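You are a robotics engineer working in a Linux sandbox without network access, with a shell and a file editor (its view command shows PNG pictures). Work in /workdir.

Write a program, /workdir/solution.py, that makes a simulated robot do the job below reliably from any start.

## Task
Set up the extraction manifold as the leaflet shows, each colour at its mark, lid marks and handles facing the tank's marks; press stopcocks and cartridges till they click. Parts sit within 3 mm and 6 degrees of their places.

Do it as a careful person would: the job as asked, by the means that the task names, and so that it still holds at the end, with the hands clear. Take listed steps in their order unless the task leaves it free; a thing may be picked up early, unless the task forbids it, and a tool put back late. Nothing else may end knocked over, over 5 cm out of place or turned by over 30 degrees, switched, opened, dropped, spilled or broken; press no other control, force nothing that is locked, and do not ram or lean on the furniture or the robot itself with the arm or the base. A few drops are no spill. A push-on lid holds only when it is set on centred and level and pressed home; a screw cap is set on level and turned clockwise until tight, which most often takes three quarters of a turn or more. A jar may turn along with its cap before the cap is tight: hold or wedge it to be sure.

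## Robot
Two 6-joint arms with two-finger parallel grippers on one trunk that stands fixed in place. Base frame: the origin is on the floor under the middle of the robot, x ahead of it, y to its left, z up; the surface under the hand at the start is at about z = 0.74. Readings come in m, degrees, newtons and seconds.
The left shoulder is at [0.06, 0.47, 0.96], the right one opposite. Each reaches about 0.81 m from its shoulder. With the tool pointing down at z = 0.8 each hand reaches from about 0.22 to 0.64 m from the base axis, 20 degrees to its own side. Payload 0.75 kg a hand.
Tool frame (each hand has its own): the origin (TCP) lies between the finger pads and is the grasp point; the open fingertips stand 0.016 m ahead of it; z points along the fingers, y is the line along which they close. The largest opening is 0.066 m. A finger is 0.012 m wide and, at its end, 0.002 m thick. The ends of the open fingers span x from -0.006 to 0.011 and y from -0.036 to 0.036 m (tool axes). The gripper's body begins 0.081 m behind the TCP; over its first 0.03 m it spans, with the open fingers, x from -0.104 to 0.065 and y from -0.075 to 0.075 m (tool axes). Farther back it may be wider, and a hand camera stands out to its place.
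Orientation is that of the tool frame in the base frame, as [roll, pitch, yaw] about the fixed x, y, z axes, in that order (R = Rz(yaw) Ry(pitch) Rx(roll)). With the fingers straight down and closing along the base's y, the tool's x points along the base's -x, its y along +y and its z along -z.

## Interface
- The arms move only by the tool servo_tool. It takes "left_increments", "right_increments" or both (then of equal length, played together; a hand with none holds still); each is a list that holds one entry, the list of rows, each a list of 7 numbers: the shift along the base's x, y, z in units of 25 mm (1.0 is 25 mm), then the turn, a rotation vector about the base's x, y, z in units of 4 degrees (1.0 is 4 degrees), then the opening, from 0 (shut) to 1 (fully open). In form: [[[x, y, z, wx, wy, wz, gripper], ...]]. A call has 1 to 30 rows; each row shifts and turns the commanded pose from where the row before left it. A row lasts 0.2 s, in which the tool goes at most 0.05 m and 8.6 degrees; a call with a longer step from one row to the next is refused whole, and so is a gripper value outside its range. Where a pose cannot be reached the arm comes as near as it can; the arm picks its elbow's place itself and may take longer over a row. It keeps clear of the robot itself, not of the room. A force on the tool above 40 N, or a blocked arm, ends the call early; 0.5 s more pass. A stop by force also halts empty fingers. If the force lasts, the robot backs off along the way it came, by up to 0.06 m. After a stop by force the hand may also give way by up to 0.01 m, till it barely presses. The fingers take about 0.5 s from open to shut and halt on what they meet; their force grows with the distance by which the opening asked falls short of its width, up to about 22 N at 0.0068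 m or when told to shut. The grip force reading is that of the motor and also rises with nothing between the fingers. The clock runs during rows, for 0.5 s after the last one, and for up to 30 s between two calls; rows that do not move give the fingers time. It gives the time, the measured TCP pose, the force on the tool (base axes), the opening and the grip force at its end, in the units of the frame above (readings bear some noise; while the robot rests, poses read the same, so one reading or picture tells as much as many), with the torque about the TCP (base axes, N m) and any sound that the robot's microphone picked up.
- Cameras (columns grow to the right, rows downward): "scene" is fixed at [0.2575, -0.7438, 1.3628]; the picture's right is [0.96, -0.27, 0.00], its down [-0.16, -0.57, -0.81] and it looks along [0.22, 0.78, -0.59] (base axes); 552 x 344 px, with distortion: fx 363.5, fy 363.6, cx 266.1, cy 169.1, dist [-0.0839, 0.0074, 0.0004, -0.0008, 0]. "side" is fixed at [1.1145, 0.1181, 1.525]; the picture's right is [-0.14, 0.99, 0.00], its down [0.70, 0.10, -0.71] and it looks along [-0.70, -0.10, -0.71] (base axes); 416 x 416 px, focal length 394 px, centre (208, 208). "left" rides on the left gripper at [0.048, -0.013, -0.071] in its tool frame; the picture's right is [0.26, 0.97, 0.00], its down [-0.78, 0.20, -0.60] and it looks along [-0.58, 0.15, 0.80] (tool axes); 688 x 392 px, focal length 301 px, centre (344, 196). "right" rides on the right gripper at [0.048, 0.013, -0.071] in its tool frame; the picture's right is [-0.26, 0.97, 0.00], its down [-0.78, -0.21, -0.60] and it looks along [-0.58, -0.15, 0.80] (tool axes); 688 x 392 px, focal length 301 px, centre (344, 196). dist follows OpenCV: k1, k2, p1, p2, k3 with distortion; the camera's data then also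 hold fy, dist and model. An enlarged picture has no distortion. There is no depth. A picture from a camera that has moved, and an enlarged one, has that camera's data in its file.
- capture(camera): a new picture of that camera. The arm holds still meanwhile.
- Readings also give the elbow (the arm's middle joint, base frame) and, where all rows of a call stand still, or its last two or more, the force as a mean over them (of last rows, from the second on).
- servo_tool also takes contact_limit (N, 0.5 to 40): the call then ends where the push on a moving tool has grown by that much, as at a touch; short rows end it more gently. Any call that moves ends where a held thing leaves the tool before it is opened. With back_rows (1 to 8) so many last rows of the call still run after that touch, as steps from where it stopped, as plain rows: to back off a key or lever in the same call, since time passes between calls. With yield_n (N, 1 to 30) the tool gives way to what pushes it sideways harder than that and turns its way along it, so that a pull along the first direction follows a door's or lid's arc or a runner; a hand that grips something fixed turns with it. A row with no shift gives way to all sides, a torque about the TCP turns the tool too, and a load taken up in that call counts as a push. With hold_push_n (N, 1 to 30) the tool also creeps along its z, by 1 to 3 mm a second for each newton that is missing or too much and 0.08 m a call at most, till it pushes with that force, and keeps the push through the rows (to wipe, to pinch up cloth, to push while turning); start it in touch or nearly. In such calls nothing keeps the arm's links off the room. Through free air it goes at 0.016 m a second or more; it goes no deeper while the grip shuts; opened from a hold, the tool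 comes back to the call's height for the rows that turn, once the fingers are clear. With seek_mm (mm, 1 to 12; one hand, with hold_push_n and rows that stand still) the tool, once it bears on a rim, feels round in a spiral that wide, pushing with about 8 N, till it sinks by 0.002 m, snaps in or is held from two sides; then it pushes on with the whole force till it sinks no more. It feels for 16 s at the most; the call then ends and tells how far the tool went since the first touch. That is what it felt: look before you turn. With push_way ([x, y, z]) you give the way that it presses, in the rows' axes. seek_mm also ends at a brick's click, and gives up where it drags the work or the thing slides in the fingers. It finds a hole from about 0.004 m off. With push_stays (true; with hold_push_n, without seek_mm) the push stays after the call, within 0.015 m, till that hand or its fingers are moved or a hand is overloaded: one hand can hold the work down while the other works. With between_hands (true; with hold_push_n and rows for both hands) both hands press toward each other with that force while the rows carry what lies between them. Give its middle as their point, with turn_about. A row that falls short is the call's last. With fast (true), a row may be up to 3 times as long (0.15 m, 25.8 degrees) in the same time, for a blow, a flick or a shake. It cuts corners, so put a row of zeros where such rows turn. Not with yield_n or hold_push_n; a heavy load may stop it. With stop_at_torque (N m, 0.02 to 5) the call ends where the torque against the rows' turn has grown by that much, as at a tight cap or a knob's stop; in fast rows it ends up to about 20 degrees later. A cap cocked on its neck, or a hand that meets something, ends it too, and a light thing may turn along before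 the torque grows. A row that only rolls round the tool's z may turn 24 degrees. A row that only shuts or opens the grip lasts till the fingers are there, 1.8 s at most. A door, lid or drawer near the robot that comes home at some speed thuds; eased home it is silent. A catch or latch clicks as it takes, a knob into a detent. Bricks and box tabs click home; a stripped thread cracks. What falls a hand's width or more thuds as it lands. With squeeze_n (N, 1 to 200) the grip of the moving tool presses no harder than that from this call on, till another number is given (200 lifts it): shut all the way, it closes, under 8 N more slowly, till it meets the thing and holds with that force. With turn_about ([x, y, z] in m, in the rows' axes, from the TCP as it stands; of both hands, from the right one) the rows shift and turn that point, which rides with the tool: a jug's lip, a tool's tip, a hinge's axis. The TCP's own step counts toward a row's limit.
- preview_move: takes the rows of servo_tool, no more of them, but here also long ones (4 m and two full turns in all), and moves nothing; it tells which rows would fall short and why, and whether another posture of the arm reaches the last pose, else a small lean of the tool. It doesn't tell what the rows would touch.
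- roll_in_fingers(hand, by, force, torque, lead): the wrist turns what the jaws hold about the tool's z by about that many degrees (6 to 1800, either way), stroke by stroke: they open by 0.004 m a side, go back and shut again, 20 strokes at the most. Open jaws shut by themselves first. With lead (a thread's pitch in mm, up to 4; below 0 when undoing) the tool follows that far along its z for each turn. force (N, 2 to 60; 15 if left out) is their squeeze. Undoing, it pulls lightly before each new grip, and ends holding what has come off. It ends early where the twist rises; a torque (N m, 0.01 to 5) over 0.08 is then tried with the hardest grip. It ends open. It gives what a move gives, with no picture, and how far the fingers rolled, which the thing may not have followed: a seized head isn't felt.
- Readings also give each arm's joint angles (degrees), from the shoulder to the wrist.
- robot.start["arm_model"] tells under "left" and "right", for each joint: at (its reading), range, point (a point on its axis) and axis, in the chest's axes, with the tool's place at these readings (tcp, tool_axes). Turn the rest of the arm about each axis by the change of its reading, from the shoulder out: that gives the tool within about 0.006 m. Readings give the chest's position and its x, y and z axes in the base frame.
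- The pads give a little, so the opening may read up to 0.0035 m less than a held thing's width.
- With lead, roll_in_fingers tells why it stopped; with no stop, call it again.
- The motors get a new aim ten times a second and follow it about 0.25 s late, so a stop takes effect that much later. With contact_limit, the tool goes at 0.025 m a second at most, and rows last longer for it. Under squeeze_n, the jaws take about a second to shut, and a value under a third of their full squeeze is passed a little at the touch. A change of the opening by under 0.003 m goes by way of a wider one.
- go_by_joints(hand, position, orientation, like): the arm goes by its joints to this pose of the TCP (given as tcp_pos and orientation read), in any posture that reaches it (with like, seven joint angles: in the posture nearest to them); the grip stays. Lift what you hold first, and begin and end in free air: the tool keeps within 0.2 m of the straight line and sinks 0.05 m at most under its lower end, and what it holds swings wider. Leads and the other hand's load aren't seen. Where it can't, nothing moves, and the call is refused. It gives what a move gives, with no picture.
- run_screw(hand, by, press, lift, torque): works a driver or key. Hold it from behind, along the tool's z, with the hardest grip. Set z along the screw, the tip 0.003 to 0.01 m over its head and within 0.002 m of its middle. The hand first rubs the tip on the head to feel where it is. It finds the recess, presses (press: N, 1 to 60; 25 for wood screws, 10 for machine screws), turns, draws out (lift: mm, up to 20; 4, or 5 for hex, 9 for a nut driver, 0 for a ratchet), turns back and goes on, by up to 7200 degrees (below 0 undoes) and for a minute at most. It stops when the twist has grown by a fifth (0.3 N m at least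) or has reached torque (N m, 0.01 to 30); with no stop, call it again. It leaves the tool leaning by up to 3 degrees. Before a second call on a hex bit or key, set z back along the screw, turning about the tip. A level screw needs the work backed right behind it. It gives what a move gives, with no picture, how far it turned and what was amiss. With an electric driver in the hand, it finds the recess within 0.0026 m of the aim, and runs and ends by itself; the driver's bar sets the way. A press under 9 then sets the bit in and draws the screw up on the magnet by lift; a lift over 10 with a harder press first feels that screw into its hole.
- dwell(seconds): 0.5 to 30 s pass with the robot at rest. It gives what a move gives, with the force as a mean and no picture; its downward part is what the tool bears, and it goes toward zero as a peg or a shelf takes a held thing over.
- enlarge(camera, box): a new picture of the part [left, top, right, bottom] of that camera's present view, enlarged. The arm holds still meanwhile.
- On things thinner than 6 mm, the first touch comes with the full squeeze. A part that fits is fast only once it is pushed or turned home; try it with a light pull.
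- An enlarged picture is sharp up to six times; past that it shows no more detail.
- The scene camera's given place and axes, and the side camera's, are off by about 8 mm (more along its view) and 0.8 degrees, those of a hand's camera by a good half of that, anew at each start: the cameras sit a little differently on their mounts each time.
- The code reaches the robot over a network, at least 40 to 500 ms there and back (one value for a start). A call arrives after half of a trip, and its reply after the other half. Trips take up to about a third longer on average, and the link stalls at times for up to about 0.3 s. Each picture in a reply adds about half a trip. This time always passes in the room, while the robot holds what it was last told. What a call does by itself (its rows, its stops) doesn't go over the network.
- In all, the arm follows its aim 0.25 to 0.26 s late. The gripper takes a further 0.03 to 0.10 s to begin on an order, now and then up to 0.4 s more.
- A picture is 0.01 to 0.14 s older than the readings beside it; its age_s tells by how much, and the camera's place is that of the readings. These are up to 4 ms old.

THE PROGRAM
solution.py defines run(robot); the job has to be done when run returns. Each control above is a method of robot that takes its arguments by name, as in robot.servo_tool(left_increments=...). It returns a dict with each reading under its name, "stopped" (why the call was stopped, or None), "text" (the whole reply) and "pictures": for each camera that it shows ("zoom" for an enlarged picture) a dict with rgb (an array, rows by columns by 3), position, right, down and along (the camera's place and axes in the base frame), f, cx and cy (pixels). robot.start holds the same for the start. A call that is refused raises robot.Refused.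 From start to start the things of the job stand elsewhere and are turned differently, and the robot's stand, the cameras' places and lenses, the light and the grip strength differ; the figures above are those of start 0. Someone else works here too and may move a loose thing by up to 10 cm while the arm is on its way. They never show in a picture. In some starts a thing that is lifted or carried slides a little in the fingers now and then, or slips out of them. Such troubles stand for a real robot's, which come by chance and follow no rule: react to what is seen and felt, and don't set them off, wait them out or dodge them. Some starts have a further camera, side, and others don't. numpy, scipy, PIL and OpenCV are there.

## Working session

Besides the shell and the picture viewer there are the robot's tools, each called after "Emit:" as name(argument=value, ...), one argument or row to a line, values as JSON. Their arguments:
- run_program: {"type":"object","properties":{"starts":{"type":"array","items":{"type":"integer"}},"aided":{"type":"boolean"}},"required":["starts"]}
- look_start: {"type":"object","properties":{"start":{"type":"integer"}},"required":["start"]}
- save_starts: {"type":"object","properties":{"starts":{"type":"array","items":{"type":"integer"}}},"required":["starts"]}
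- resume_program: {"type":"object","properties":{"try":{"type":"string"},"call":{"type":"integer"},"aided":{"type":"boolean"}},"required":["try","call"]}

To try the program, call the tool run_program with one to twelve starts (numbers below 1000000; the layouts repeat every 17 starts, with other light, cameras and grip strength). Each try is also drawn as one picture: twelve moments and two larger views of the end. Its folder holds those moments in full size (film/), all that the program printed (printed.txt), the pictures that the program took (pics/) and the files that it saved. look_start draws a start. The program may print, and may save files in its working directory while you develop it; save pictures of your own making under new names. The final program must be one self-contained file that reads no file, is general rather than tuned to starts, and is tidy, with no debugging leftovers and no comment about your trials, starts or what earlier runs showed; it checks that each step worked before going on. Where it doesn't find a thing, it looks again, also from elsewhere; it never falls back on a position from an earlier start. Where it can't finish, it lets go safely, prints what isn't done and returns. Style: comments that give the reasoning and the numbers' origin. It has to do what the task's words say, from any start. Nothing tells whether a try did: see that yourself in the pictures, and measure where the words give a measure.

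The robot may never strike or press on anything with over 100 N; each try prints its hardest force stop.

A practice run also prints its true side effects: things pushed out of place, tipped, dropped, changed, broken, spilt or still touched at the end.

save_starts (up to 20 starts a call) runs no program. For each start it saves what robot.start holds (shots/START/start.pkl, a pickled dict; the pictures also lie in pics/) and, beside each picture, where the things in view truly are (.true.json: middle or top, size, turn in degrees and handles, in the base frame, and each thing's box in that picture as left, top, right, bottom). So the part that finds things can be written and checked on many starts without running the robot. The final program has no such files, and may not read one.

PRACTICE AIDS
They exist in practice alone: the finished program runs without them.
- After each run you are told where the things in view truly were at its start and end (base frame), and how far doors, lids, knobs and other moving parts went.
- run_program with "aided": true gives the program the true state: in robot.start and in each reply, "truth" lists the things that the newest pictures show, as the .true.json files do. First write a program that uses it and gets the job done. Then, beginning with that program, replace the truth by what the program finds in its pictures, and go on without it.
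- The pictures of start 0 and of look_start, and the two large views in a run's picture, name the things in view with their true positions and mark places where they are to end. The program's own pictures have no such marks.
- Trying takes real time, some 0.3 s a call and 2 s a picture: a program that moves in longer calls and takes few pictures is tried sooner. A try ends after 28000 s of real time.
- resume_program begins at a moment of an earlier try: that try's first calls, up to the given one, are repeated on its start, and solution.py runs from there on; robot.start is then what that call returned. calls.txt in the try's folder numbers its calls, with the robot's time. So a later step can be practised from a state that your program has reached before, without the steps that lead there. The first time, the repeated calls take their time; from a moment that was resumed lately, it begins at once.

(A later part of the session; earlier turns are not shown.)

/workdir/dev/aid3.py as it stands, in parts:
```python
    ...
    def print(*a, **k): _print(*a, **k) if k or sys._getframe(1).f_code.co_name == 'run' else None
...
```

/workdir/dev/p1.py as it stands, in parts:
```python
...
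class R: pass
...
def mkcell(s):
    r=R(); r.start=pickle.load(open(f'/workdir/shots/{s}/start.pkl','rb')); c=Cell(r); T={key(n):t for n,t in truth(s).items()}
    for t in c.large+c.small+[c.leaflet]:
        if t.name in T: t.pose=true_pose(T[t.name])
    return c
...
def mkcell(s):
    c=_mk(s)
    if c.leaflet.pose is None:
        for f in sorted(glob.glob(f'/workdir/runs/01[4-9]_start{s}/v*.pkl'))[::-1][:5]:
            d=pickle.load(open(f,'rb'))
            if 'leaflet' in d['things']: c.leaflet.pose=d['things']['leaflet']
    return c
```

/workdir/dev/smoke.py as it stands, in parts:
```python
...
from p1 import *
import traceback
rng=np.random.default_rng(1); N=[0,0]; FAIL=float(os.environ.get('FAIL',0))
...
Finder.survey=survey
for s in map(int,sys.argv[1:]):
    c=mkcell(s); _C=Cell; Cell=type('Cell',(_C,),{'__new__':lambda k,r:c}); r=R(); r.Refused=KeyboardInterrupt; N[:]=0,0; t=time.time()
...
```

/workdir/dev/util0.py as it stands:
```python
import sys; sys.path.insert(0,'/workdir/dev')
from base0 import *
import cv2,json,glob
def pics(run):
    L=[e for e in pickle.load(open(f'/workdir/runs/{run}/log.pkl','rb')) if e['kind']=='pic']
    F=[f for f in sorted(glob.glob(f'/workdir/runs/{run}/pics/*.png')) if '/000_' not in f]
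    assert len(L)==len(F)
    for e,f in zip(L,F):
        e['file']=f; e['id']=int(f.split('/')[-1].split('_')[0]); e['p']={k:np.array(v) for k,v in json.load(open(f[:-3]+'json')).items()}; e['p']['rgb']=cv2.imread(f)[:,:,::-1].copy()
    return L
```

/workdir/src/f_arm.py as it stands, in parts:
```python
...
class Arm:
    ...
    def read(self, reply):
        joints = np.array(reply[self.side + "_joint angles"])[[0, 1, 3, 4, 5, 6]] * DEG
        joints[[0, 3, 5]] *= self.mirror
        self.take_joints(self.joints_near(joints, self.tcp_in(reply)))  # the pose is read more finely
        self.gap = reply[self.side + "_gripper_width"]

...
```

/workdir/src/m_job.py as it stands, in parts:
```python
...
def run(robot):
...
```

```bash
cd /workdir; cat src/h_find.py src/j_parts.py
```

```text
# ------------------------------------------------------------------------------------------
# Finding things anywhere on the bench.
# ------------------------------------------------------------------------------------------

# From where the right hand looks round, and the left one mirrored: the fingertips' place, then
# the heading, lean and roll of the tool. They are high enough to clear all that stands on the
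# bench, show it from all sides, and turn the wrist many ways, which the calibration needs.
STATIONS = [((0.22, -0.33, 1.17), 10, -8, 0), ((0.45, -0.47, 1.12), 90, -8, 0), ((0.50, -0.33, 1.06), 140, -5, 0),
            ((0.47, -0.17, 1.07), 90, 12, 0), ((0.25, -0.10, 1.12), 10, 0, 0), ((0.40, -0.25, 1.05), 15, 30, 0),
            ((0.42, -0.02, 1.06), 50, 50, 130), ((0.47, -0.22, 1.06), -85, -10, 0)]
WORKPLACE = np.array([[0.18, -0.62], [0.80, 0.62]])  # the part of the bench within the arms' reach
MAT_COLOUR = np.array([0.78, 1, 0.90])               # of the bench's mat, where white comes out white
SPOTTED = 0.6                                        # the merit from which a fit is believed without a lead


def in_workplace(points):
    return ((points[..., :2] > WORKPLACE[0]) & (points[..., :2] < WORKPLACE[1])).all(-1)


def white_balance(pictures):
    """Gains that give the mat, which fills much of the pictures, its true colour."""
    rgb = np.concatenate([picture["rgb"][::4, ::4].reshape(-1, 3) for picture in pictures]).astype(float)
    rgb = rgb[(rgb[:, 1] > 70) & (rgb[:, 1] < 240)]
    tints, mat = rgb / rgb[:, 1:2], MAT_COLOUR
    for width in (0.14, 0.1, 0.06):
        alike = tints[np.abs(tints - mat).max(1) < width]
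        mat = np.median(alike, 0) if len(alike) > 500 else mat
    return MAT_COLOUR / mat


def plate_guesses(view, plate, ground, count=4):
    """Level poses of a thing at which the four sides of its plate lie best on edges, each with its score."""
    mesh, size = 6 * MM, 224  # of a map of the bench at the plate's height
    middle, sides = plate.corners.mean(0), np.ptp(plate.corners, axis=0)[:2] / mesh
    line = (np.arange(size) - size // 2) * mesh
    centre = np.r_[WORKPLACE.mean(0), ground]
    points = centre + np.stack(np.broadcast_arrays(line, line[:, None], plate.corners[:, 2].max()), -1)
    pixels, _ = view.project(points)
    unhidden = np.kron(view.cast(points[::2, ::2].reshape(-1, 3))[0].reshape(size // 2, -1) > 0.7, np.ones((2, 2)))
    shown = cv2.erode(np.float32(view.within(pixels) * unhidden), None, iterations=3)
    rgb = pick_pixels(view.blurred(1.5), pixels)
    slopes = 2 * np.dstack(np.gradient(rgb @ EDGE_MIX[plate.paint])[::-1])
    slopes *= (shown / np.maximum(cv2.blur(rgb.mean(2), (3, 3)), 110) / FULL_EDGE[plate.paint])[..., None]
    guesses = []
    for angle in range(0, 180, 4):
        frame, score = shift(*centre) @ turn(2, angle * DEG), np.zeros((size, size), np.float32)
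        warp = cv2.getRotationMatrix2D((size // 2, size // 2), angle, 1)
        for k, (across, along) in enumerate((sides, sides[::-1])):
            rise = cv2.warpAffine(cv2.transform(slopes, frame[None, :2, k]), warp, (size, size), flags=cv2.INTER_NEAREST)
            edges = sum(np.roll(cv2.dilate(np.clip(sign * rise, 0, 1), None), round(sign * across / 2), 1 - k)
                        for sign in (1, -1))
            score += cv2.boxFilter(edges, -1, (int(along), 3) if k else (3, int(along)), normalize=False)
        _, best, _, (column, row) = cv2.minMaxLoc(score)
        guesses.append((best / 6 / sides.sum(), frame @ shift(line[column], line[row])))
    kept = []
    for score, pose in sorted(guesses, key=lambda guess: -guess[0]):
        if len(kept) < count and not any(np.less(apart(pose, other), (0.02, 14 * DEG)).all() for _, other in kept):
            kept.append((score, pose))
    return [(score, pose @ turn(2, half) @ shift(*-middle[:2])) for score, pose in kept for half in (0, np.pi)]


def mark_guesses(view, shape, ground):
    """Level poses at which two of the shape's coloured marks lie on patches of their colours, with scores."""
    marks = {solid.paint: solid.corners.mean(0) for solid in shape.solids if solid.paint in COLOURS}
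    spots = {colour: view.at_height(view.patches(view.colours()[..., colour] > 0.5, 8)[0], ground + mark[2])
             for colour, mark in marks.items()}
    guesses = []
    for a, b in itertools.combinations(marks, 2):
        for p, q in itertools.product(spots[a], spots[b]):
            if abs(np.linalg.norm(q - p) / (marks[b] - marks[a])[0] - 1) < 0.15:
                pose = shift(*(p + q) / 2) @ turn(2, heading(q - p)) @ shift(*-(marks[a] + marks[b]) / 2)
                met = sum((np.linalg.norm(spots[c] - carry(pose, marks[c]), axis=1) < 8 * MM).any() for c in marks)
                if not any(np.abs(pose - other).max() < 0.03 for _, other in guesses):
                    guesses.append((met / 3, pose))
    return guesses


class Finder:
    def __init__(self, cell):
        self.cell = cell

    @staticmethod
    def stations(arm):
        m = arm.mirror
        return [posture(inverse(arm.linkage.shoulder) @ shift(x, m * y, z) @ turn(2, m * way * DEG)
                        @ turn(1, (180 - lean) * DEG) @ turn(2, m * roll * DEG) @ inverse(FINGERTIPS))
                for (x, y, z), way, lean, roll in STATIONS]

    def find_fingers(self, arm):
        """See where the fingertips are in the hand's camera, which sits a little differently each time."""
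        arm.grip(30 * MM)
        fingers, prior = Shape(finger_solids(arm.gap, 1)), belief(5, 8, 0.3, 0.3)
        view = self.cell.view(arm, carry(arm.hand, fingers.corners[fingers.corners[:, 2] == 0]), 9 * MM)
        view.pose, view.screens = arm.linkage.lens, []
        pose = slide(view, fingers, np.eye(4), 12 * MM, 0.5 * MM, level=False)[0]
        fit = refine(view, fingers, refine(view, fingers, pose, prior, 2 * MM).pose, prior, 1 * MM, np.eye(4))
        if fit.merit > FOUND:
            arm.linkage.lens = inverse(fit.pose) @ view.pose
        arm.opening = WIDE_OPEN
        return fit.merit > FOUND

    def look_round(self, arm):
        """Visit all stations; gives the joint angles and the picture at each."""
        shots, fingers_found = [], False
        for joints in self.stations(arm):
            self.cell.go(arm, joints)
            picture = arm.picture()
            shots.append((arm, arm.joints, picture))
            fingers_found = fingers_found or self.find_fingers(arm)
        self.cell.park(arm)
        arm.gains = white_balance([picture for _, _, picture in shots])
        return shots

    def survey(self):
        """Find the large things, calibrate the arms on them, and then find the small ones."""
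        cell = self.cell
        for arm in cell.arms:
            arm.glide(shift(z=max(1.06 - arm.hand[2, 3], 0.01)) @ arm.hand, 25 * MM)
            cell.park(arm)
        self.calibrate_on([shot for arm in cell.arms for shot in self.look_round(arm)])
        self.search(cell.large + cell.small)

    def calibrate_on(self, shots):
        cell = self.cell
        landmarks = [thing for thing in cell.large if thing is not cell.leaflet]
        # At first the cameras point some degrees off, and the pictures disagree by up to 50 mm.
        for slack, prior in ((50, belief(15, 15, 3, 3)), (15, belief(8, 6, 2, 2)), (3, belief(4, 4, 1, 1))):
            views = []
            for arm, joints, picture in shots:
                with arm.supposing(joints):
                    views.append(cell.view_of(arm, picture))
            for thing in landmarks:
                if thing.lost:
                    self.spot_large(views, thing, belief(15, 15, 4, 6))
            sightings = []
            for thing, view in itertools.product(cell.known(), views):
                fit = cell.fit(view, thing, slack * MM, prior)
                if fit.merit > FOUND and fit.count > 50:
                    sightings.append(Sighting(view.arm.linkage, view.joints, view.pose, thing, fit))
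            calibrate([arm.linkage for arm in cell.arms], sightings)
            for thing in landmarks:
                thing.lost = not any(sighting.thing is thing for sighting in sightings)
        self.spot_large(views, cell.leaflet, cell.leaflet.prior)

    def spot_large(self, views, thing, prior):
        views = [self.cell.screen(view, thing) for view in views]
        ground = thing.pose[2, 3] if thing.seated else BENCH + 4 * MM
        guesses = [(score, pose, view) for view in views
                   for score, pose in plate_guesses(view, thing.plate, ground) + mark_guesses(view, thing.shape, ground)]
        # Of the leaflet a picture seldom shows more than one corner, but that clearly.
        best, merit, evidence = (Fit(None), SPOTTED, 9) if thing is self.cell.leaflet else (Fit(None), FOUND, 18)
        for rank, (_, pose, view) in enumerate(sorted(guesses, key=lambda guess: -guess[0])[:32]):
            if best.count and rank >= 8:
                break
            pose = refine(view, thing.shape, pose, belief(15, 10, 6, 6), 10 * MM).pose
            level = shift(*pose[:2, 3], BENCH) @ turn(2, heading(pose[:3, 0]))
            fit = refine(view, thing.shape, pose, prior, 4 * MM, level if thing.flat else pose)
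            if fit.merit > merit and fit.evidence > max(best.evidence, evidence):
                best = fit
        if best.count:
            self.cell.place(thing, best.pose)

    def specks(self, view):
        """The small bright or coloured patches in the view that no known thing explains: paint and place."""
        whiteness = view.blurred(0.8).min(2)
        ground = cv2.morphologyEx(whiteness, cv2.MORPH_OPEN, np.ones((25, 25), np.uint8))
        masks = {colour: view.colours()[..., colour] > 0.5 for colour in COLOURS}
        masks[WHITE] = whiteness > 1.15 * ground + 15
        found = [(min(area, 300) * (1 if paint == WHITE else 5), paint, point) for paint, mask in masks.items()
                 for _, area, point in self.unexplained(view, mask, paint, 80 if paint == WHITE else 15)]
        return [speck[1:] for speck in sorted(found, key=lambda speck: -speck[0])]

    def unexplained(self, view, mask, paint, least):
        """Pixel, area (mm2) and the point behind it, for each patch of the mask where that paint isn't expected."""
        self.cell.screen(view)
        eye, leaflet = view.pose[:3, 3], self.cell.leaflet
        margin = 4 * MM * np.array(list(itertools.product((0, -1, 1), repeat=2))) @ view.pose[:3, :2].T
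        for pixel, count in zip(*view.patches(mask)):
            point = view.at_height(pixel, BENCH)
            area = count * (view.project(point)[1] / view.focal / MM) ** 2
            if least < area < 3000 and in_workplace(point):
                hits, paints = view.cast(point + margin)
                point = eye + (point - eye) * min(hits[0], 1)
                # The labels' letters, the gauge's brass and the leaflet's drawings have these colours too.
                motley = (WHITE in paints and area < 50) or PLAIN in paints[hits < 1] or (
                    not leaflet.lost and Cell.room(point[None], 0, [(leaflet.shape, leaflet.pose)], False) < 1 * MM)
                if hits[0] > 0.4 and paint not in paints and not motley:
                    yield pixel, area, point

    def spot_small(self, view):
        """Try the loose parts, in all the ways they may lie, on each patch of their colour."""
        cell = self.cell
        loose = [part for part in cell.small if not part.seated and not cell.holder(part)]
        for colour in {part.colour for part in loose if part.lost}:
            for pixel, _, behind in self.unexplained(view, view.colours()[..., colour] > 0.5, colour, 4):
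                grounds = [BENCH + 4 * MM] + [behind[2]] * bool(behind[2] > BENCH + 40 * MM)
                fits = [(self.try_rests(cell.screen(view, part), part, pixel, ground), part) for part in loose
                        for ground in grounds if part.colour == colour and view.within(pixel, 40)]
                fits = [(fit, part) for fit, part in fits if fit.merit > SPOTTED]
                if fits:
                    # A tube shows only its band, and that is like a cartridge's; in a cup it is a tube.
                    fit, part = max(fits, key=lambda pair: (self.in_cup(pair[1], pair[0].pose), pair[0].evidence))
                    if part.lost:
                        cell.place(part, self.grounded(view, part, fit.pose))
                cell.screen(view)

    def in_cup(self, part, pose):
        board = self.cell.boards[0]
        return part in self.cell.tubes and not board.lost and pose[2, 2] > 0.95 and any(
            np.linalg.norm(carry(board.pose @ cup.frame, np.zeros(3))[:2] - pose[:2, 3]) < 15 * MM
            for cup in board.shape.solids if isinstance(cup, Round))

    @staticmethod
    def try_rests(view, part, pixel, ground):
        tries = []
        for rest in part.rests:
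            tint = carry(rest, part.tint)
            pose = shift(*view.at_height(pixel, ground + tint[2]) - tint) @ rest
            tries.append(slide(view, part.shape, pose, 9 * MM, 1.3 * MM))
        fits = [refine(view, part.shape, pose, belief(10, 5, 12, 15), 4 * MM)
                for pose, _ in sorted(tries, key=lambda pair: -pair[1])[:8]]
        best = max(fits, key=lambda fit: fit.evidence)
        return refine(view, part.shape, best.pose, belief(10, 5, 12, 15), 2 * MM)

    def grounded(self, view, part, pose):
        """One picture tells depth poorly: move the part along the line of sight onto what is under it."""
        corners, eye = carry(pose, part.shape.corners), view.pose[:3, 3]
        lowest = corners[corners[:, 2].argmin()]
        ground = BENCH
        for thing in self.cell.known(self.cell.small + [self.cell.leaflet]):
            top = carry(thing.pose, thing.plate.corners)[:, 2].max()
            if (np.abs(carry(inverse(thing.pose), lowest))[:2] < thing.plate.corners.max(0)[:2]).all():
                ground = max(ground, top if top < lowest[2] + 15 * MM else 0)
        if abs(ground - lowest[2]) > 15 * MM:
            return pose
        return shift(*(eye - lowest) * (ground - lowest[2]) / (eye[2] - lowest[2])) @ pose

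    def scan(self, arm):
        """From where the arm stands, see whether the large things are still in place, and look for lost things."""
        cell = self.cell
        view = cell.view(arm)
        for thing in cell.large:
            covered = (thing is cell.rack and thing.seated) or (thing is cell.tank and cell.lid.seated)
            if covered or cell.holder(thing):
                continue
            if not thing.lost and thing is not cell.leaflet:
                fit = cell.fit(view, thing, 8 * MM)
                if fit.count > 70 and fit.merit < 0.25:
                    cell.lose(thing)
            if thing.lost:
                self.spot_large([view], thing, thing.prior)
        enlarged = []
        for paint, point in self.specks(view) if any(part.lost for part in cell.small) else ():
            sought = any(part.lost and paint in part.shape.paints for part in cell.small)
            near = enlarged + [part.middle for part in cell.small if not part.lost and paint in part.shape.paints]
            if sought and len(enlarged) < 8 and all(np.linalg.norm(point - other) > 20 * MM for other in near):
                enlarged.append(point)
                self.spot_small(cell.view(arm, point[None], 60 * MM))

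    def search(self, things):
        """Look from where they stand and then from all stations, with the free hands, till the things are found."""
        cell = self.cell
        free = [arm for arm in cell.arms if not arm.load]
        for station, arm in itertools.product([None] + list(range(len(STATIONS))), free):
            if not any(thing.lost for thing in things):
                break
            if station is not None:
                cell.park(cell.other(arm))
                arm.opening = WIDE_OPEN
                cell.go(arm, self.stations(arm)[station])
            self.scan(arm)


# ------------------------------------------------------------------------------------------
# The parts: where each belongs, how it may lie about, and how it may be held.
# ------------------------------------------------------------------------------------------

class Part(Thing):
    """A thing to be set into its base. Heights are counted up from its seat there, in mm as given."""
    light = False   # may go from hand to hand
    round = False   # any turn about its axis will do
    stopcock = None  # of a part that is pressed till it clicks: itself, or the one that it goes into
    spare = 5 * MM  # how far the open fingers stand off it
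    lift = 40 * MM  # raises it clear of where it was
    spins = (0,)    # the turns (degrees) in which it sits right
    rests = [np.eye(4)]  # the poses in which it may lie on the bench
    drops = (0,)    # heights from which it may be let slide down, where the fingers cannot follow

    def __init__(self, name, shape, grasps, base=None, seat=(0, 0), catches=(0,), hover=45, **more):
        """catches: the heights at which some edge of it must pass a rim; hover: where it is clear of all."""
        super().__init__(name, shape, **more)
        self.base, self.catches, self.hover = base, np.array(catches) * MM, hover * MM
        spins = np.arange(AROUND) * 360 / AROUND if self.round else self.spins
        drop, spin = [v.ravel() for v in np.meshgrid(self.drops, spins, indexing="ij")]
        self.seat = shift(seat[0] * MM, 0, seat[1] * MM)
        self.seats = shift(z=drop * MM) @ self.seat @ turn(2, spin * DEG)
        self.seat_costs = (drop / 14) ** 2
        self.foot = shape.corners[shape.corners[:, 2] < 1 * MM]
        if base:  # the stretch of the base's plate that is to be in view when the part goes in
            self.surroundings = base.plate.corners.clip(*(self.seat[:3, 3] + [[-1], [1]] * np.r_[shape.half[0] + 0.02, 1, 1]))
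        self.grasps = self.by_pads(grasps)

    def by_pads(self, grasps):
        """The grasps, with those ruled out in which more of the hand than its pads would touch the part."""
        room = np.zeros(len(grasps.costs))
        for width in np.unique(grasps.widths):
            some = grasps.widths == width
            points = carry(grasps.poses[some], Hand.at(width + 3 * MM).points[::2])
            room[some] = Cell.room(points, 0, [(self.shape, np.eye(4))], bench=False, most=1 * MM)
        return grasps.plus(np.where(room < 0.5 * MM, np.inf, 0))

    def opening(self, width):
        return min(width + 2 * self.spare, WIDE_OPEN)

    def seating(self, grasps):
        """What it costs to seat it with these grasps, apart from reach and room."""
        return strain(angle_between(grasps[..., :3, 2], -UP) / DEG, 0, 110)


class Tank(Part):
    """It is only ever slid aside."""
    lift = 0.0

    def __init__(self):
        grasps = [round_grasps(x, TANK_RIM - 12, 60, range(0, 80, 10), abs(x) / 200, around=(0, 180))
                  for x in range(-90, 100, 45)]
        shape = tank_shape()
        super().__init__("tank", shape, Grasps.joined(grasps), plate=shape.solids[0], flat=True)


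class Rack(Part):
    spare, lift, spins, drops = 2.5 * MM, 100 * MM, (0, 180), (0, 6, 12, 18, 25)

    def __init__(self, tank):
        # By one post, closing along the rack: held across, it would swing down between the pads.
        grasps = [round_grasps(x, POST_TOP - 8, 12, range(0, 70, 10), abs(skew) / 60, around=(90 + skew, 270 + skew))
                  for x in span(2 * POST_X) for skew in range(-20, 30, 10)]
        shape, rim = rack_shape(), TANK_RIM - TANK_FLOOR
        super().__init__("rack", shape, Grasps.joined(grasps), tank, (0, TANK_FLOOR), (rim, rim - 15, rim - 47),
                         rim + 25, plate=shape.solids[2])


class Lid(Part):
    lift = 70 * MM

    def __init__(self, tank):
        # Best across its middle: held by a port, it droops by some degrees.
        shape, grasps = lid_shape(), [round_grasps(0, LID_TOP - 3, 60, range(0, 70, 10), around=(0, 180))]
        grasps += [round_grasps(x, PORT_TOP - 3.5, 11.5, range(0, 70, 10), 1.2, deep=1) for x in (-20, 20)]
        super().__init__("lid", shape, Grasps.joined(grasps), tank, (0, TANK_RIM - LID_UNDERSIDE), (19,),
                         plate=shape.solids[0])


class SmallPart(Part):
    light = True
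    lying = ()  # the tilts and rolls (degrees) in which it comes to rest, and in how many headings to try each
    waists = ()  # where it may be held: height and width (mm), the least and most lean (degrees), and a cost

    def __init__(self, kind, colour, shape, base, height, catches, hover=45):
        grasps, self.far_grasps = self.grasps_every(360 // AROUND, 4), self.grasps_every(5, 1.5).plus(0.4)
        super().__init__(f"{COLOURS[colour]} {kind}", shape, grasps, base, (SEATS[colour], height), catches, hover)
        self.colour = colour
        self.tint = [solid for solid in shape.solids if solid.paint == colour][-1].corners.mean(0)
        rests = [turn(2, 2 * np.pi * k / count) @ turn(0, tilt * DEG) @ turn(2, roll * DEG)
                 for tilt, roll, count in self.lying for k in range(count)]
        self.rests = [shift(z=-carry(rest, shape.corners)[:, 2].min()) @ rest for rest in rests]

    def grasps_every(self, degrees, deep):
        """At the edge of an arm's reach the fingers come slantwise, which takes finer steps and a shallower grip."""
        return Grasps.joined([round_grasps(0, height, width, range(least, most + 1, degrees), cost, deep,
                                           range(0, 360, degrees)) for height, width, least, most, cost in self.waists])


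class Tube(SmallPart):
    round, spare, lift, drops = True, 3.5 * MM, 90 * MM, (0, 6, 12, 18, 25, 32)
    lying = (0, 0, 1), (90, 0, 18)
    waists = (75, 16, 0, 90, 0), (75, 16, 7, 60, 0), (50, 16, 45, 120, 0)

    def __init__(self, colour, rack):
        super().__init__("tube", colour, tube_shape(colour), rack, RACK_FLOOR,
                         (RACK_DECK - RACK_FLOOR, 18 - RACK_FLOOR), hover=115)


class Stopcock(SmallPart):
    lying = (124, 0, 18), (41, 0, 18), (90, 90, 18), (90, -90, 18), (90, 180, 12), (180, 0, 12), (0, 0, 12)
    waists = (26, 12, 0, 120, 0), (11, 13, 60, 180, 0)

    def __init__(self, colour, lid):
        super().__init__("stopcock", colour, stopcock_shape(colour), lid, PORT_TOP - PLUG, (PLUG,))
        self.stopcock = self


class Cartridge(SmallPart):
    round = True
    lying = (88, 0, 48), (0, 0, 1), (180, 0, 1)
    waists = (22, 16, 45, 135, 0), (52, 16, 45, 135, 0.5)

    def __init__(self, stopcock):
        super().__init__("cartridge", stopcock.colour, cartridge_shape(stopcock.colour), stopcock.base,
                         PORT_TOP + STOPCOCK_TOP - 2 * PLUG, (PLUG,))
        self.stopcock = stopcock
```

```bash
cd /workdir; cat src/i_plan.py; head -20 dev/v1.py
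```

```text
# ------------------------------------------------------------------------------------------
# Choosing grasps. A part must be taken as it lies and set down upright, far from the shoulders,
# so one grasp seldom serves for both. Then it goes from hand to hand, once or twice.
# ------------------------------------------------------------------------------------------

APPROACH = 45 * MM  # the straight last stretch toward a grasp
EASY_ROOM = 5 * MM  # about twice what the hand misses its aim by
HANDOVER_COST, STOPOVER_COST, HOPELESS = 1.5, 2.5, 50
SPARE_BENCH = np.array([[0.25, -0.55], [0.70, 0.55]])  # well off the bench's edge and the boxes at its far side
AROUND = 24         # grasps round an axis, 15 degrees apart


def strain(value, easy, impossible):
    """A cost: none while the value is easy, up to 1 at the impossible, and infinite beyond."""
    share = np.nan_to_num((easy - value) / (easy - impossible), nan=2)
    return np.where(share > 1, np.inf, np.maximum(share, 0) ** 2)


def reach(arm, hands):
    """Cost of passing through a few hand poses, given along the stack's last axis."""
    q = np.nan_to_num(arm.linkage.posture(hands), nan=np.pi)
    margin = np.minimum(q - JOINT_RANGE[0], JOINT_RANGE[1] - q).min(-1)
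    # A nearly straight elbow or wrist needs large joint moves for small corrections.
    cost = (strain(margin / DEG, 19, 4) + strain(q[..., 2] / DEG, 50, 26)
            + 0.08 * (q[..., 3] ** 2 + 0.5 * q[..., 5] ** 2))
    return cost.max(-1) + strain(np.ptp(q, axis=-2).max(-1) / DEG, 30, 70)


class Grasps:
    """Hand poses in a part's frame, each with the width gripped and a cost."""

    def __init__(self, poses, widths, costs):
        self.poses = poses.reshape(-1, 4, 4)
        self.widths, self.costs = [np.broadcast_to(v, poses.shape[:-2]).ravel() for v in (widths, costs)]

    @staticmethod
    def joined(sets):
        return Grasps(*map(np.concatenate, zip(*[(grasps.poses, grasps.widths, grasps.costs) for grasps in sets])))

    def __getitem__(self, index):
        return Grasps(self.poses[index], self.widths[index], self.costs[index])

    def plus(self, costs):
        return Grasps(self.poses, self.widths, self.costs + costs)

    def cheapest(self, count):
        order = np.argsort(self.costs, kind="stable")[:count]
        return self[order[np.isfinite(self.costs[order])]]


def round_grasps(x, height, width, leans, cost=0.0, deep=4, around=np.arange(AROUND) * 360 / AROUND):
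    """Grasps across an upright cylinder (mm). Lean 0 comes from above, 90 from the side; the hand's
    camera may be on either side, and the fingertips reach deep beyond the axis."""
    lean, flip, side = np.meshgrid(leans, [0, 180], around, indexing="ij")
    poses = (shift(x * MM, 0, height * MM) @ turn(2, side * DEG) @ turn(1, (180 - lean) * DEG)
             @ turn(2, flip * DEG) @ shift(z=deep * MM))
    return Grasps(poses, width * MM, cost)


class Relay:
    """The ways to pass a part from grasps of one arm to grasps of the other. costs begins as a
    hopeful guess from reach alone; check() works one pair out in full."""
    TURNS = Rotation.random(500, random_state=0).as_matrix()

    def __init__(self, cell, part, giver, given, taken):
        self.cell, self.part, self.arms, self.sets = cell, part, (giver, cell.other(giver)), (given, taken)
        self.sites = shift(np.resize([0.36, 0.44], len(self.TURNS)), 0, 1.0 + part.shape.radius / 2)
        self.sites[:, :3, :3] = self.TURNS
        self.sites = self.sites @ shift(*-part.shape.middle)
        self.reaches = [reach(arm, (self.sites @ grasps.poses[:, None])[:, :, None]).astype(np.float32)
                        for arm, grasps in zip(self.arms, self.sets)]
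        facing = angle_between(given.poses[:, None, :3, 2], taken.poses[:, :3, 2]) / DEG
        along = np.abs(given.poses[:, None, :3, 3] - taken.poses[:, :3, 3]).max(-1)
        self.fixed = given.costs[:, None] + taken.costs + strain(facing, 110, 55) + strain(along, 12 * MM, 6 * MM)
        self.costs = self.fixed + [(row + self.reaches[1]).min(1) for row in self.reaches[0]]
        self.checked = {}

    def check(self, i, j):
        pair = self.sets[0][i], self.sets[1][j]
        between = inverse(pair[0].poses[0]) @ pair[1].poses[0]
        spare, backs = 2 * self.part.spare, shift(z=np.array([0, -0.2, -0.5]) * APPROACH)
        room = ROOMY
        for holder, mover, pose in ((pair[0], pair[1], between), (pair[1], pair[0], inverse(between))):
            still = [(Hand.at(holder.widths[0]).body, np.eye(4))]
            for gap, poses in ((mover.widths[0], pose[None]), (mover.widths[0] + spare, pose @ backs)):
                hand = Hand.at(gap)
                if room > 0:
                    room = min(room, self.cell.room(carry(poses, hand.points), hand.radii, still, bench=False).min())
        cost, site = self.fixed[i, j] + 2 * strain(room, EASY_ROOM, 1 * MM), None
        if np.isfinite(cost):
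            sites = self.sites[np.argsort(self.reaches[0][i] + self.reaches[1][j])[:6]]
            extra = np.zeros(len(sites))
            for arm, grasp in zip(self.arms, pair):
                hands, hand = (sites @ grasp.poses[0])[:, None] @ shift(z=[-APPROACH, 0]), Hand.at(WIDE_OPEN / 2)
                room = self.cell.room(carry(hands, hand.points[::5]), hand.radii[::5], self.cell.obstacles([self.part]))
                extra += reach(arm, hands) + strain(room.min(1), ROOMY, ROOMY / 2)
            cost, site = cost + extra.min(), sites[extra.argmin()]
        self.costs[i, j], self.checked[i, j] = cost, site


class Plan:
    """How a part gets to its seat: the first grasp and, unless that will do, the site to which the
    part is taken, for the other hand's grasp or else to be laid down there."""

    def __init__(self, cost=np.inf, arm=None, grasp=None, next_grasp=None, site=None):
        self.cost, self.arm, self.grasp, self.next_grasp, self.site = cost, arm, grasp, next_grasp, site

    def __lt__(self, other):
        return self.cost < other.cost


class Planner:
    def __init__(self, cell):
        self.cell = cell
        self.finishes = {}

    def crowding(self, part, hands, widths, costs, graze=0.0):
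        """The costs with what it adds that the opened hand comes near other things at these poses.
        The fingertips may come nearer by graze."""
        obstacles, room = self.cell.obstacles([part]), np.where(np.isfinite(costs), ROOMY, 0)
        for width in np.unique(widths):
            hand = Hand.at(part.opening(width))
            radii = hand.radii - np.interp(hand.points[:, 2], [-20 * MM, -5 * MM], [0, graze])
            # A thin sample of the hand's points comes first, as it rules out most poses.
            for k, stride in [(0, 15), (0, 1)] + [(k, 3) for k in range(1, hands.shape[1])]:
                left = np.flatnonzero((widths == width) & (room > 0))
                for some in np.array_split(left, len(left) // (60 * stride) + 1) if len(left) else ():
                    points = carry(hands[some, k], hand.points[::stride])
                    room[some] = np.minimum(room[some], Cell.room(points, radii[::stride], obstacles, most=EASY_ROOM))
        return costs + 2 * strain(room, EASY_ROOM, 0.5 * MM)

    def picking(self, arm, part, grasps, pose):
        """Cost of taking the part with each grasp from this pose, or of laying it there."""
        at = pose @ grasps.poses
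        way = at[:, None] @ shift(z=np.array([0, -0.4, -1]) * APPROACH)
        costs = reach(arm, np.concatenate([way, (shift(z=part.lift) @ at)[:, None]], 1))
        costs[np.isinf(grasps.costs)] = np.inf
        return self.crowding(part, way, grasps.widths, costs, 2.5 * MM)  # the soft arm touches the bench gently

    def placing(self, arm, part, at, widths):
        """Cost of seating the part with the hand ending at each of these poses in the frame of its base."""
        way = part.base.pose @ shift(z=np.array([0, 0.15, 0.4, 1]) * part.hover) @ at[:, None]
        return self.crowding(part, way[:, :3], np.broadcast_to(widths, len(at)), reach(arm, way))

    def finishing(self, arm, part):
        """Cost of seating the part with each of its grasps, in the best of its seats."""
        base, costs = self.finishes.get((arm, part), (None, None))
        if base is None or np.abs(base - part.base.pose).max() > 0.012:
            grasps = part.grasps
            costs, seating = np.full(len(grasps.costs), np.inf), part.seating(grasps.poses)
            stride = AROUND if part.round else 1
            for seat, penalty in zip(part.seats[::stride], part.seat_costs[::stride]):
                tried = np.flatnonzero(np.isfinite(seating + grasps.costs) & (costs > penalty))
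                if len(tried):
                    found = self.placing(arm, part, seat @ grasps.poses[tried], grasps.widths[tried])
                    costs[tried] = np.minimum(costs[tried], found + penalty)
                if part.round:
                    costs = np.repeat(costs.reshape(-1, AROUND).min(1), AROUND)
            self.finishes[arm, part] = base, costs = part.base.pose, costs + seating
        return costs

    def seat_for(self, arm, part):
        """The best seat for the part as the arm holds it, and its cost."""
        grasp = inverse(arm.in_hand)
        if part.plugged:
            return part.seat @ turn(2, part.round * heading((inverse(part.base.pose) @ part.pose)[:3, 0])), 0.0
        costs = self.placing(arm, part, part.seats @ grasp, arm.gap) + part.seat_costs + part.seating(grasp)
        return part.seats[costs.argmin()], costs.min()

    def relayed(self, part, arm, sets):
        """The best plan through these sets of grasps, held by the arm and the other one in turn."""
        if not all(len(grasps.costs) for grasps in sets):
            return Plan()
        relays = [Relay(self.cell, part, giver, given, taken)
                  for giver, given, taken in zip((arm, self.cell.other(arm)), sets, sets[1:])]
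        best = Plan()
        for count in range(2500):
            totals = relays[0].costs.min(0) + (relays[1].costs.min(1) if len(relays) > 1 else 0)
            j = totals.argmin()
            if totals[j] + HANDOVER_COST * len(relays) >= best.cost or (count > 300 and best.arm):
                break
            pairs = [(relays[0].costs[:, j].argmin(), j)] + [(j, relay.costs[j].argmin()) for relay in relays[1:]]
            for relay, pair in zip(relays, pairs):
                if pair not in relay.checked:
                    relay.check(*pair)
            cost = sum(relay.costs[pair] for relay, pair in zip(relays, pairs)) + HANDOVER_COST * len(relays)
            if cost < best.cost:
                best = Plan(cost - 1e-6, arm, sets[0][pairs[0][0]], sets[1][j], relays[0].checked[pairs[0]])
        return best

    def carrying(self, part):
        """The best plan in which the part is not laid down on the way."""
        cell, grasps, holder = self.cell, part.grasps, self.cell.holder(part)
        ends = {arm: grasps.plus(self.finishing(arm, part)) for arm in cell.arms}
        starts = self.holds(part)
        if holder:  # a little keener on the grasp in hand than on a fresh one, so that it isn't passed to and fro
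            plans = [Plan(self.seat_for(holder, part)[1] - 1, holder, starts[holder])]
        else:
            direct = {arm: end.plus(self.picking(arm, part, end, part.pose)).cheapest(1) for arm, end in ends.items()}
            plans = [Plan()] + [Plan(best.costs[0], arm, best) for arm, best in direct.items() if len(best.costs)]
        for handovers, (arm, start) in itertools.product((1, 2), starts.items()):
            last = ends[cell.other(arm) if handovers == 1 else arm].cheapest(250)
            least = np.min(start.costs, initial=np.inf) + np.min(last.costs, initial=np.inf) + HANDOVER_COST * handovers
            if part.light and not part.plugged and least + 0.7 * handovers < min(plans).cost:
                plans.append(self.relayed(part, arm, [start] + [self.middles(part)] * (handovers - 1) + [last]))
        return min(plans)

    def plan(self, part):
        plan = self.carrying(part)
        least = min(self.finishing(arm, part).min() for arm in self.cell.arms) + 2 * HANDOVER_COST * part.light
        if plan.cost > least + STOPOVER_COST and not part.plugged:
            plan = min(plan, self.stopover(part))
        return plan

    def middles(self, part):
        return part.grasps.plus(self.cell.random.uniform(0, 0.5, len(part.grasps.costs))).cheapest(150)

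    def holds(self, part):
        """For each arm, the best ways to hold the part as it is now, whatever is to follow."""
        holder, holds = self.cell.holder(part), {}
        if holder:
            return {holder: Grasps(inverse(holder.in_hand), holder.gap, 0.0)}
        for arm in self.cell.arms:
            holds[arm] = part.grasps.plus(self.picking(arm, part, part.grasps, part.pose))
            if part.round:  # all grasps round its axis lead on alike, so only the best of each ring counts
                rings = holds[arm].costs.reshape(-1, AROUND)
                holds[arm] = holds[arm].plus(np.where(rings > rings.min(1, keepdims=True), np.inf, 0).ravel())
        if part.light and min(grasps.costs.min() for grasps in holds.values()) > 1.2:
            for arm in holds:
                far = part.far_grasps.plus(self.picking(arm, part, part.far_grasps, part.pose))
                holds[arm] = Grasps.joined([holds[arm], part.by_pads(far.cheapest(600))])
        return {arm: grasps.cheapest(120) for arm, grasps in holds.items() if np.isfinite(grasps.costs).any()}

    def free_places(self, part):
        """Poses of the part just over the bench or a board, clear of all else."""
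        cell, holder, obstacles = self.cell, self.cell.holder(part), self.cell.obstacles([part])
        # It is laid as it would lie by itself, or else hung straight down from the fingers and left to topple.
        attitudes = [rest for rest in part.rests if abs(rest[2, 2]) < 0.9] or part.rests
        for k in range(20000):
            hung = holder and part.light and k > 600 and k % 2
            pose = turn(1, np.pi) @ holder.in_hand if hung else cell.random.choice(attitudes)
            pose = turn(2, cell.random.uniform(0, 2 * np.pi)) @ pose
            pose[:2, 3] = cell.random.uniform(*SPARE_BENCH)
            pose[2, 3] += BENCH + 1.5 * MM - carry(pose, part.shape.corners)[:, 2].min()
            skin = carry(pose, part.shape.skin[::3])
            if any((np.abs(carry(inverse(board.pose), skin)) < board.shape.half)[:, :2].all()
                   for board in cell.boards if not board.lost):
                pose[2, 3] += BOARD_TOP * MM
                skin[:, 2] = np.maximum(skin[:, 2], BENCH + 13 * MM) + BOARD_TOP * MM
            if (skin[:, :2].clip(*SPARE_BENCH) == skin[:, :2]).all() and cell.room(skin, 0, obstacles, False) > 12 * MM:
                yield pose

    def layings(self, part):
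        """Plans that lay the part down somewhere else."""
        holds = {arm: grasps for arm, grasps in self.holds(part).items() if len(grasps.costs)}
        for site in itertools.islice(self.free_places(part), 500 * bool(holds)):
            options = [(arm, grasps.plus(self.picking(arm, part, grasps, site))) for arm, grasps in holds.items()]
            plan = min(Plan(grasps.costs.min() + STOPOVER_COST, arm, grasps.cheapest(1), site=site) for arm, grasps in options)
            if plan < Plan():
                yield plan

    def stopover(self, part):
        """The best plan to lay the part down, with what it costs to go on from there."""
        onward = {arm: part.grasps.plus(0 if part.light else self.finishing(arm, part)) for arm in self.cell.arms}
        choices = []
        for plan in self.layings(part):
            hope = min(grasps.plus(self.picking(arm, part, grasps, plan.site)).costs.min() for arm, grasps in onward.items())
            choices.append((plan.cost + min(hope, HOPELESS), plan))
            if sum(cost < HOPELESS for cost, _ in choices) == 20:
                break
        plans = [plan for _, plan in sorted(choices)[:4]]
        for plan in plans:
            with self.cell.supposing(part, plan.site):
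                plan.cost += min(self.carrying(part).cost, HOPELESS)
        return min(plans, default=Plan())

    def making_way(self, part):
        """The best plan to slide the tank away from a part that it hems in, by well under 5 cm and 30 degrees."""
        cell, tank, plans = self.cell, self.cell.tank, [Plan()]
        others, holds = cell.obstacles(cell.manifold()), self.holds(tank)
        for way, spin in itertools.product(turn(2, np.arange(0, 360, 30) * DEG), (0, -9, 9, -18, 18)):
            site = shift(*34 * MM * way[:3, 0]) @ tank.pose @ turn(2, spin * DEG)
            if cell.room(carry(site, tank.shape.skin), 0, others, bench=False) > 5 * MM:
                with cell.supposing(tank, site):
                    cost = min((grasps.costs[0] for grasps in self.holds(part).values()), default=np.inf)
                    for arm, grasps in holds.items():
                        grasps = grasps.plus(self.picking(arm, tank, grasps, site) + cost + abs(spin) / 100)
                        plans.append(Plan(grasps.costs.min(), arm, grasps.cheapest(1), site=site))
        return min(plans)

    def vantages(self, arm, part, count=3000):
        """Joint angles, each with a cost, from which the arm's camera looks at the part crosswise to the other one."""
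        cell, other = self.cell, self.cell.other(arm)
        target = part.pose[:3, 3]
        around, roll = cell.random.uniform(0, 2 * np.pi, (2, count))
        slant, far = cell.random.uniform(25, 75, count) * DEG, cell.random.uniform(0.17, 0.3, count) + part.shape.radius
        # The target is put 18 degrees up in the picture, above the fingers.
        cameras = (shift(*target) @ turn(2, around) @ turn(1, np.pi - slant) @ turn(2, roll) @ shift(z=-far)
                   @ turn(0, -18 * DEG))
        hands = cameras @ inverse(arm.linkage.lens)
        joints = arm.linkage.posture(hands)
        parallel = unit(target - cameras[:, :3, 3]) @ unit(target - other.linkage.camera(other.joints)[:3, 3])
        costs = reach(arm, hands[:, None]) + parallel ** 2 + 0.3 * np.nan_to_num(np.abs(joints - arm.joints)).max(1)
        for k in np.argsort(costs)[:min(500, np.isfinite(costs).sum())]:
            if cell.room_along(arm, joints[k][None])[0] > 0.9 * ROOMY:
                yield joints[k], costs[k]


import sys; sys.path.insert(0,'/workdir/dev')
import util0, base0, json, glob, pickle, time, os
for f in sorted(glob.glob('/workdir/src/*.py')): exec(compile(open(f).read(),f,'exec'))
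np.set_printoptions(precision=2,suppress=True,linewidth=170)
U=np.array([MM]*3+[DEG]*3)
def campose(p):
    T=np.eye(4); u,_,V=np.linalg.svd(np.c_[p['right'],p['down'],p['along']]); T[:3,:3]=u@V; T[:3,3]=p['position']; return T
CN={v:k for k,v in COLOURS.items()}
def shape_of(n):
    w=n.split()
    if 'tank' in n: return tank_shape()
    if 'leaflet' in n: return leaflet_shape()
    if 'rack' in n: return rack_shape()
    if 'lid' in n: return lid_shape()
    if 'tube board' in n: return tube_board_shape()
    if 'board' in n: return cartridge_board_shape()
    return dict(tube=tube_shape,stopcock=stopcock_shape,cartridge=cartridge_shape)[w[-1]](CN[w[0]])
_S={}
def true_pose(t):
    n=t['name']
```

```bash
cd /workdir/dev; python3 - <<'E'
s=open('smoke.py').read()
i=s.index('for s in map(int')
s=s[:i]+'''_CELL=Cell
for s in map(int,sys.argv[1:]):
    cc=mkcell(s)
    class Fake:
        def __new__(k,r): return cc
        room=staticmethod(_CELL.room)
    Cell=Fake; r=R(); r.Refused=KeyboardInterrupt; N[:]=0,0; t=time.time()
    run(r); print(s,N,round(time.time()-t),flush=True); Cell=_CELL
'''
open('smoke.py','w').write(s)
E
export OPENBLAS_NUM_THREADS=1; (timeout 550 python3 smoke.py 1 2 14 2>&1 | tail -30) & (FAIL=0.01 timeout 550 python3 smoke.py 3 15 2>&1 | tail -40 > /tmp/s2.txt); wait; echo ----; cat /tmp/s2.txt
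```

```text
Traceback (most recent call last):
  File "/workdir/dev/smoke.py", line 41, in <module>
    run(r); print(s,N,round(time.time()-t),flush=True); Cell=_CELL
    ~~~^^^
  File "/workdir/src/m_job.py", line 96, in run
    job = Job(robot)
  File "/workdir/src/m_job.py", line 7, in __init__
    self.cell = cell = Cell(robot)
                       ~~~~^^^^^^^
  File "/workdir/src/g_cell.py", line 40, in __init__
    self.arms = self.left, self.right = Arm(robot, "left"), Arm(robot, "right")
                                        ~~~^^^^^^^^^^^^^^^
  File "/workdir/src/f_arm.py", line 30, in __init__
    self.wide = robot.start["pictures"].get(side) or robot.capture(camera=side)["pictures"][side]
                ^^^^^^^^^^^
AttributeError: 'R' object has no attribute 'start'
----
Traceback (most recent call last):
  File "/workdir/dev/smoke.py", line 41, in <module>
    run(r); print(s,N,round(time.time()-t),flush=True); Cell=_CELL
    ~~~^^^
  File "/workdir/src/m_job.py", line 96, in run
    job = Job(robot)
  File "/workdir/src/m_job.py", line 7, in __init__
    self.cell = cell = Cell(robot)
                       ~~~~^^^^^^^
  File "/workdir/src/g_cell.py", line 40, in __init__
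    self.arms = self.left, self.right = Arm(robot, "left"), Arm(robot, "right")
                                        ~~~^^^^^^^^^^^^^^^
  File "/workdir/src/f_arm.py", line 30, in __init__
    self.wide = robot.start["pictures"].get(side) or robot.capture(camera=side)["pictures"][side]
                ^^^^^^^^^^^
AttributeError: 'R' object has no attribute 'start'
```

```bash
cd /workdir/dev; sed -i 's/    Cell=Fake; r=R()/    v1.Cell=Fake; r=R()/; s/; Cell=_CELL$/; v1.Cell=_CELL/; s/^import traceback/import traceback, v1/' smoke.py
export OPENBLAS_NUM_THREADS=1; (timeout 550 python3 smoke.py 1 2 14 2>&1 | tail -30) & (FAIL=0.01 timeout 550 python3 smoke.py 3 15 2>&1 | tail -40 > /tmp/s2.txt); wait; echo ----; cat /tmp/s2.txt
```

```text
The manifold is set up.
1 [232, 160] 29
The manifold is set up.
2 [254, 165] 26
The manifold is set up.
14 [252, 167] 24
----
blue tube: random
red cartridge: the tank is not where it was thought to be
red cartridge: the tank is not where it was thought to be
red cartridge: the tank is not where it was thought to be
red cartridge: the tank is not where it was thought to be
red cartridge: the tank is not where it was thought to be
red cartridge: the tank is not where it was thought to be
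The manifold is set up.
3 [287, 172] 43
rack: random
yellow stopcock: random
The manifold is set up.
15 [271, 179] 30
```

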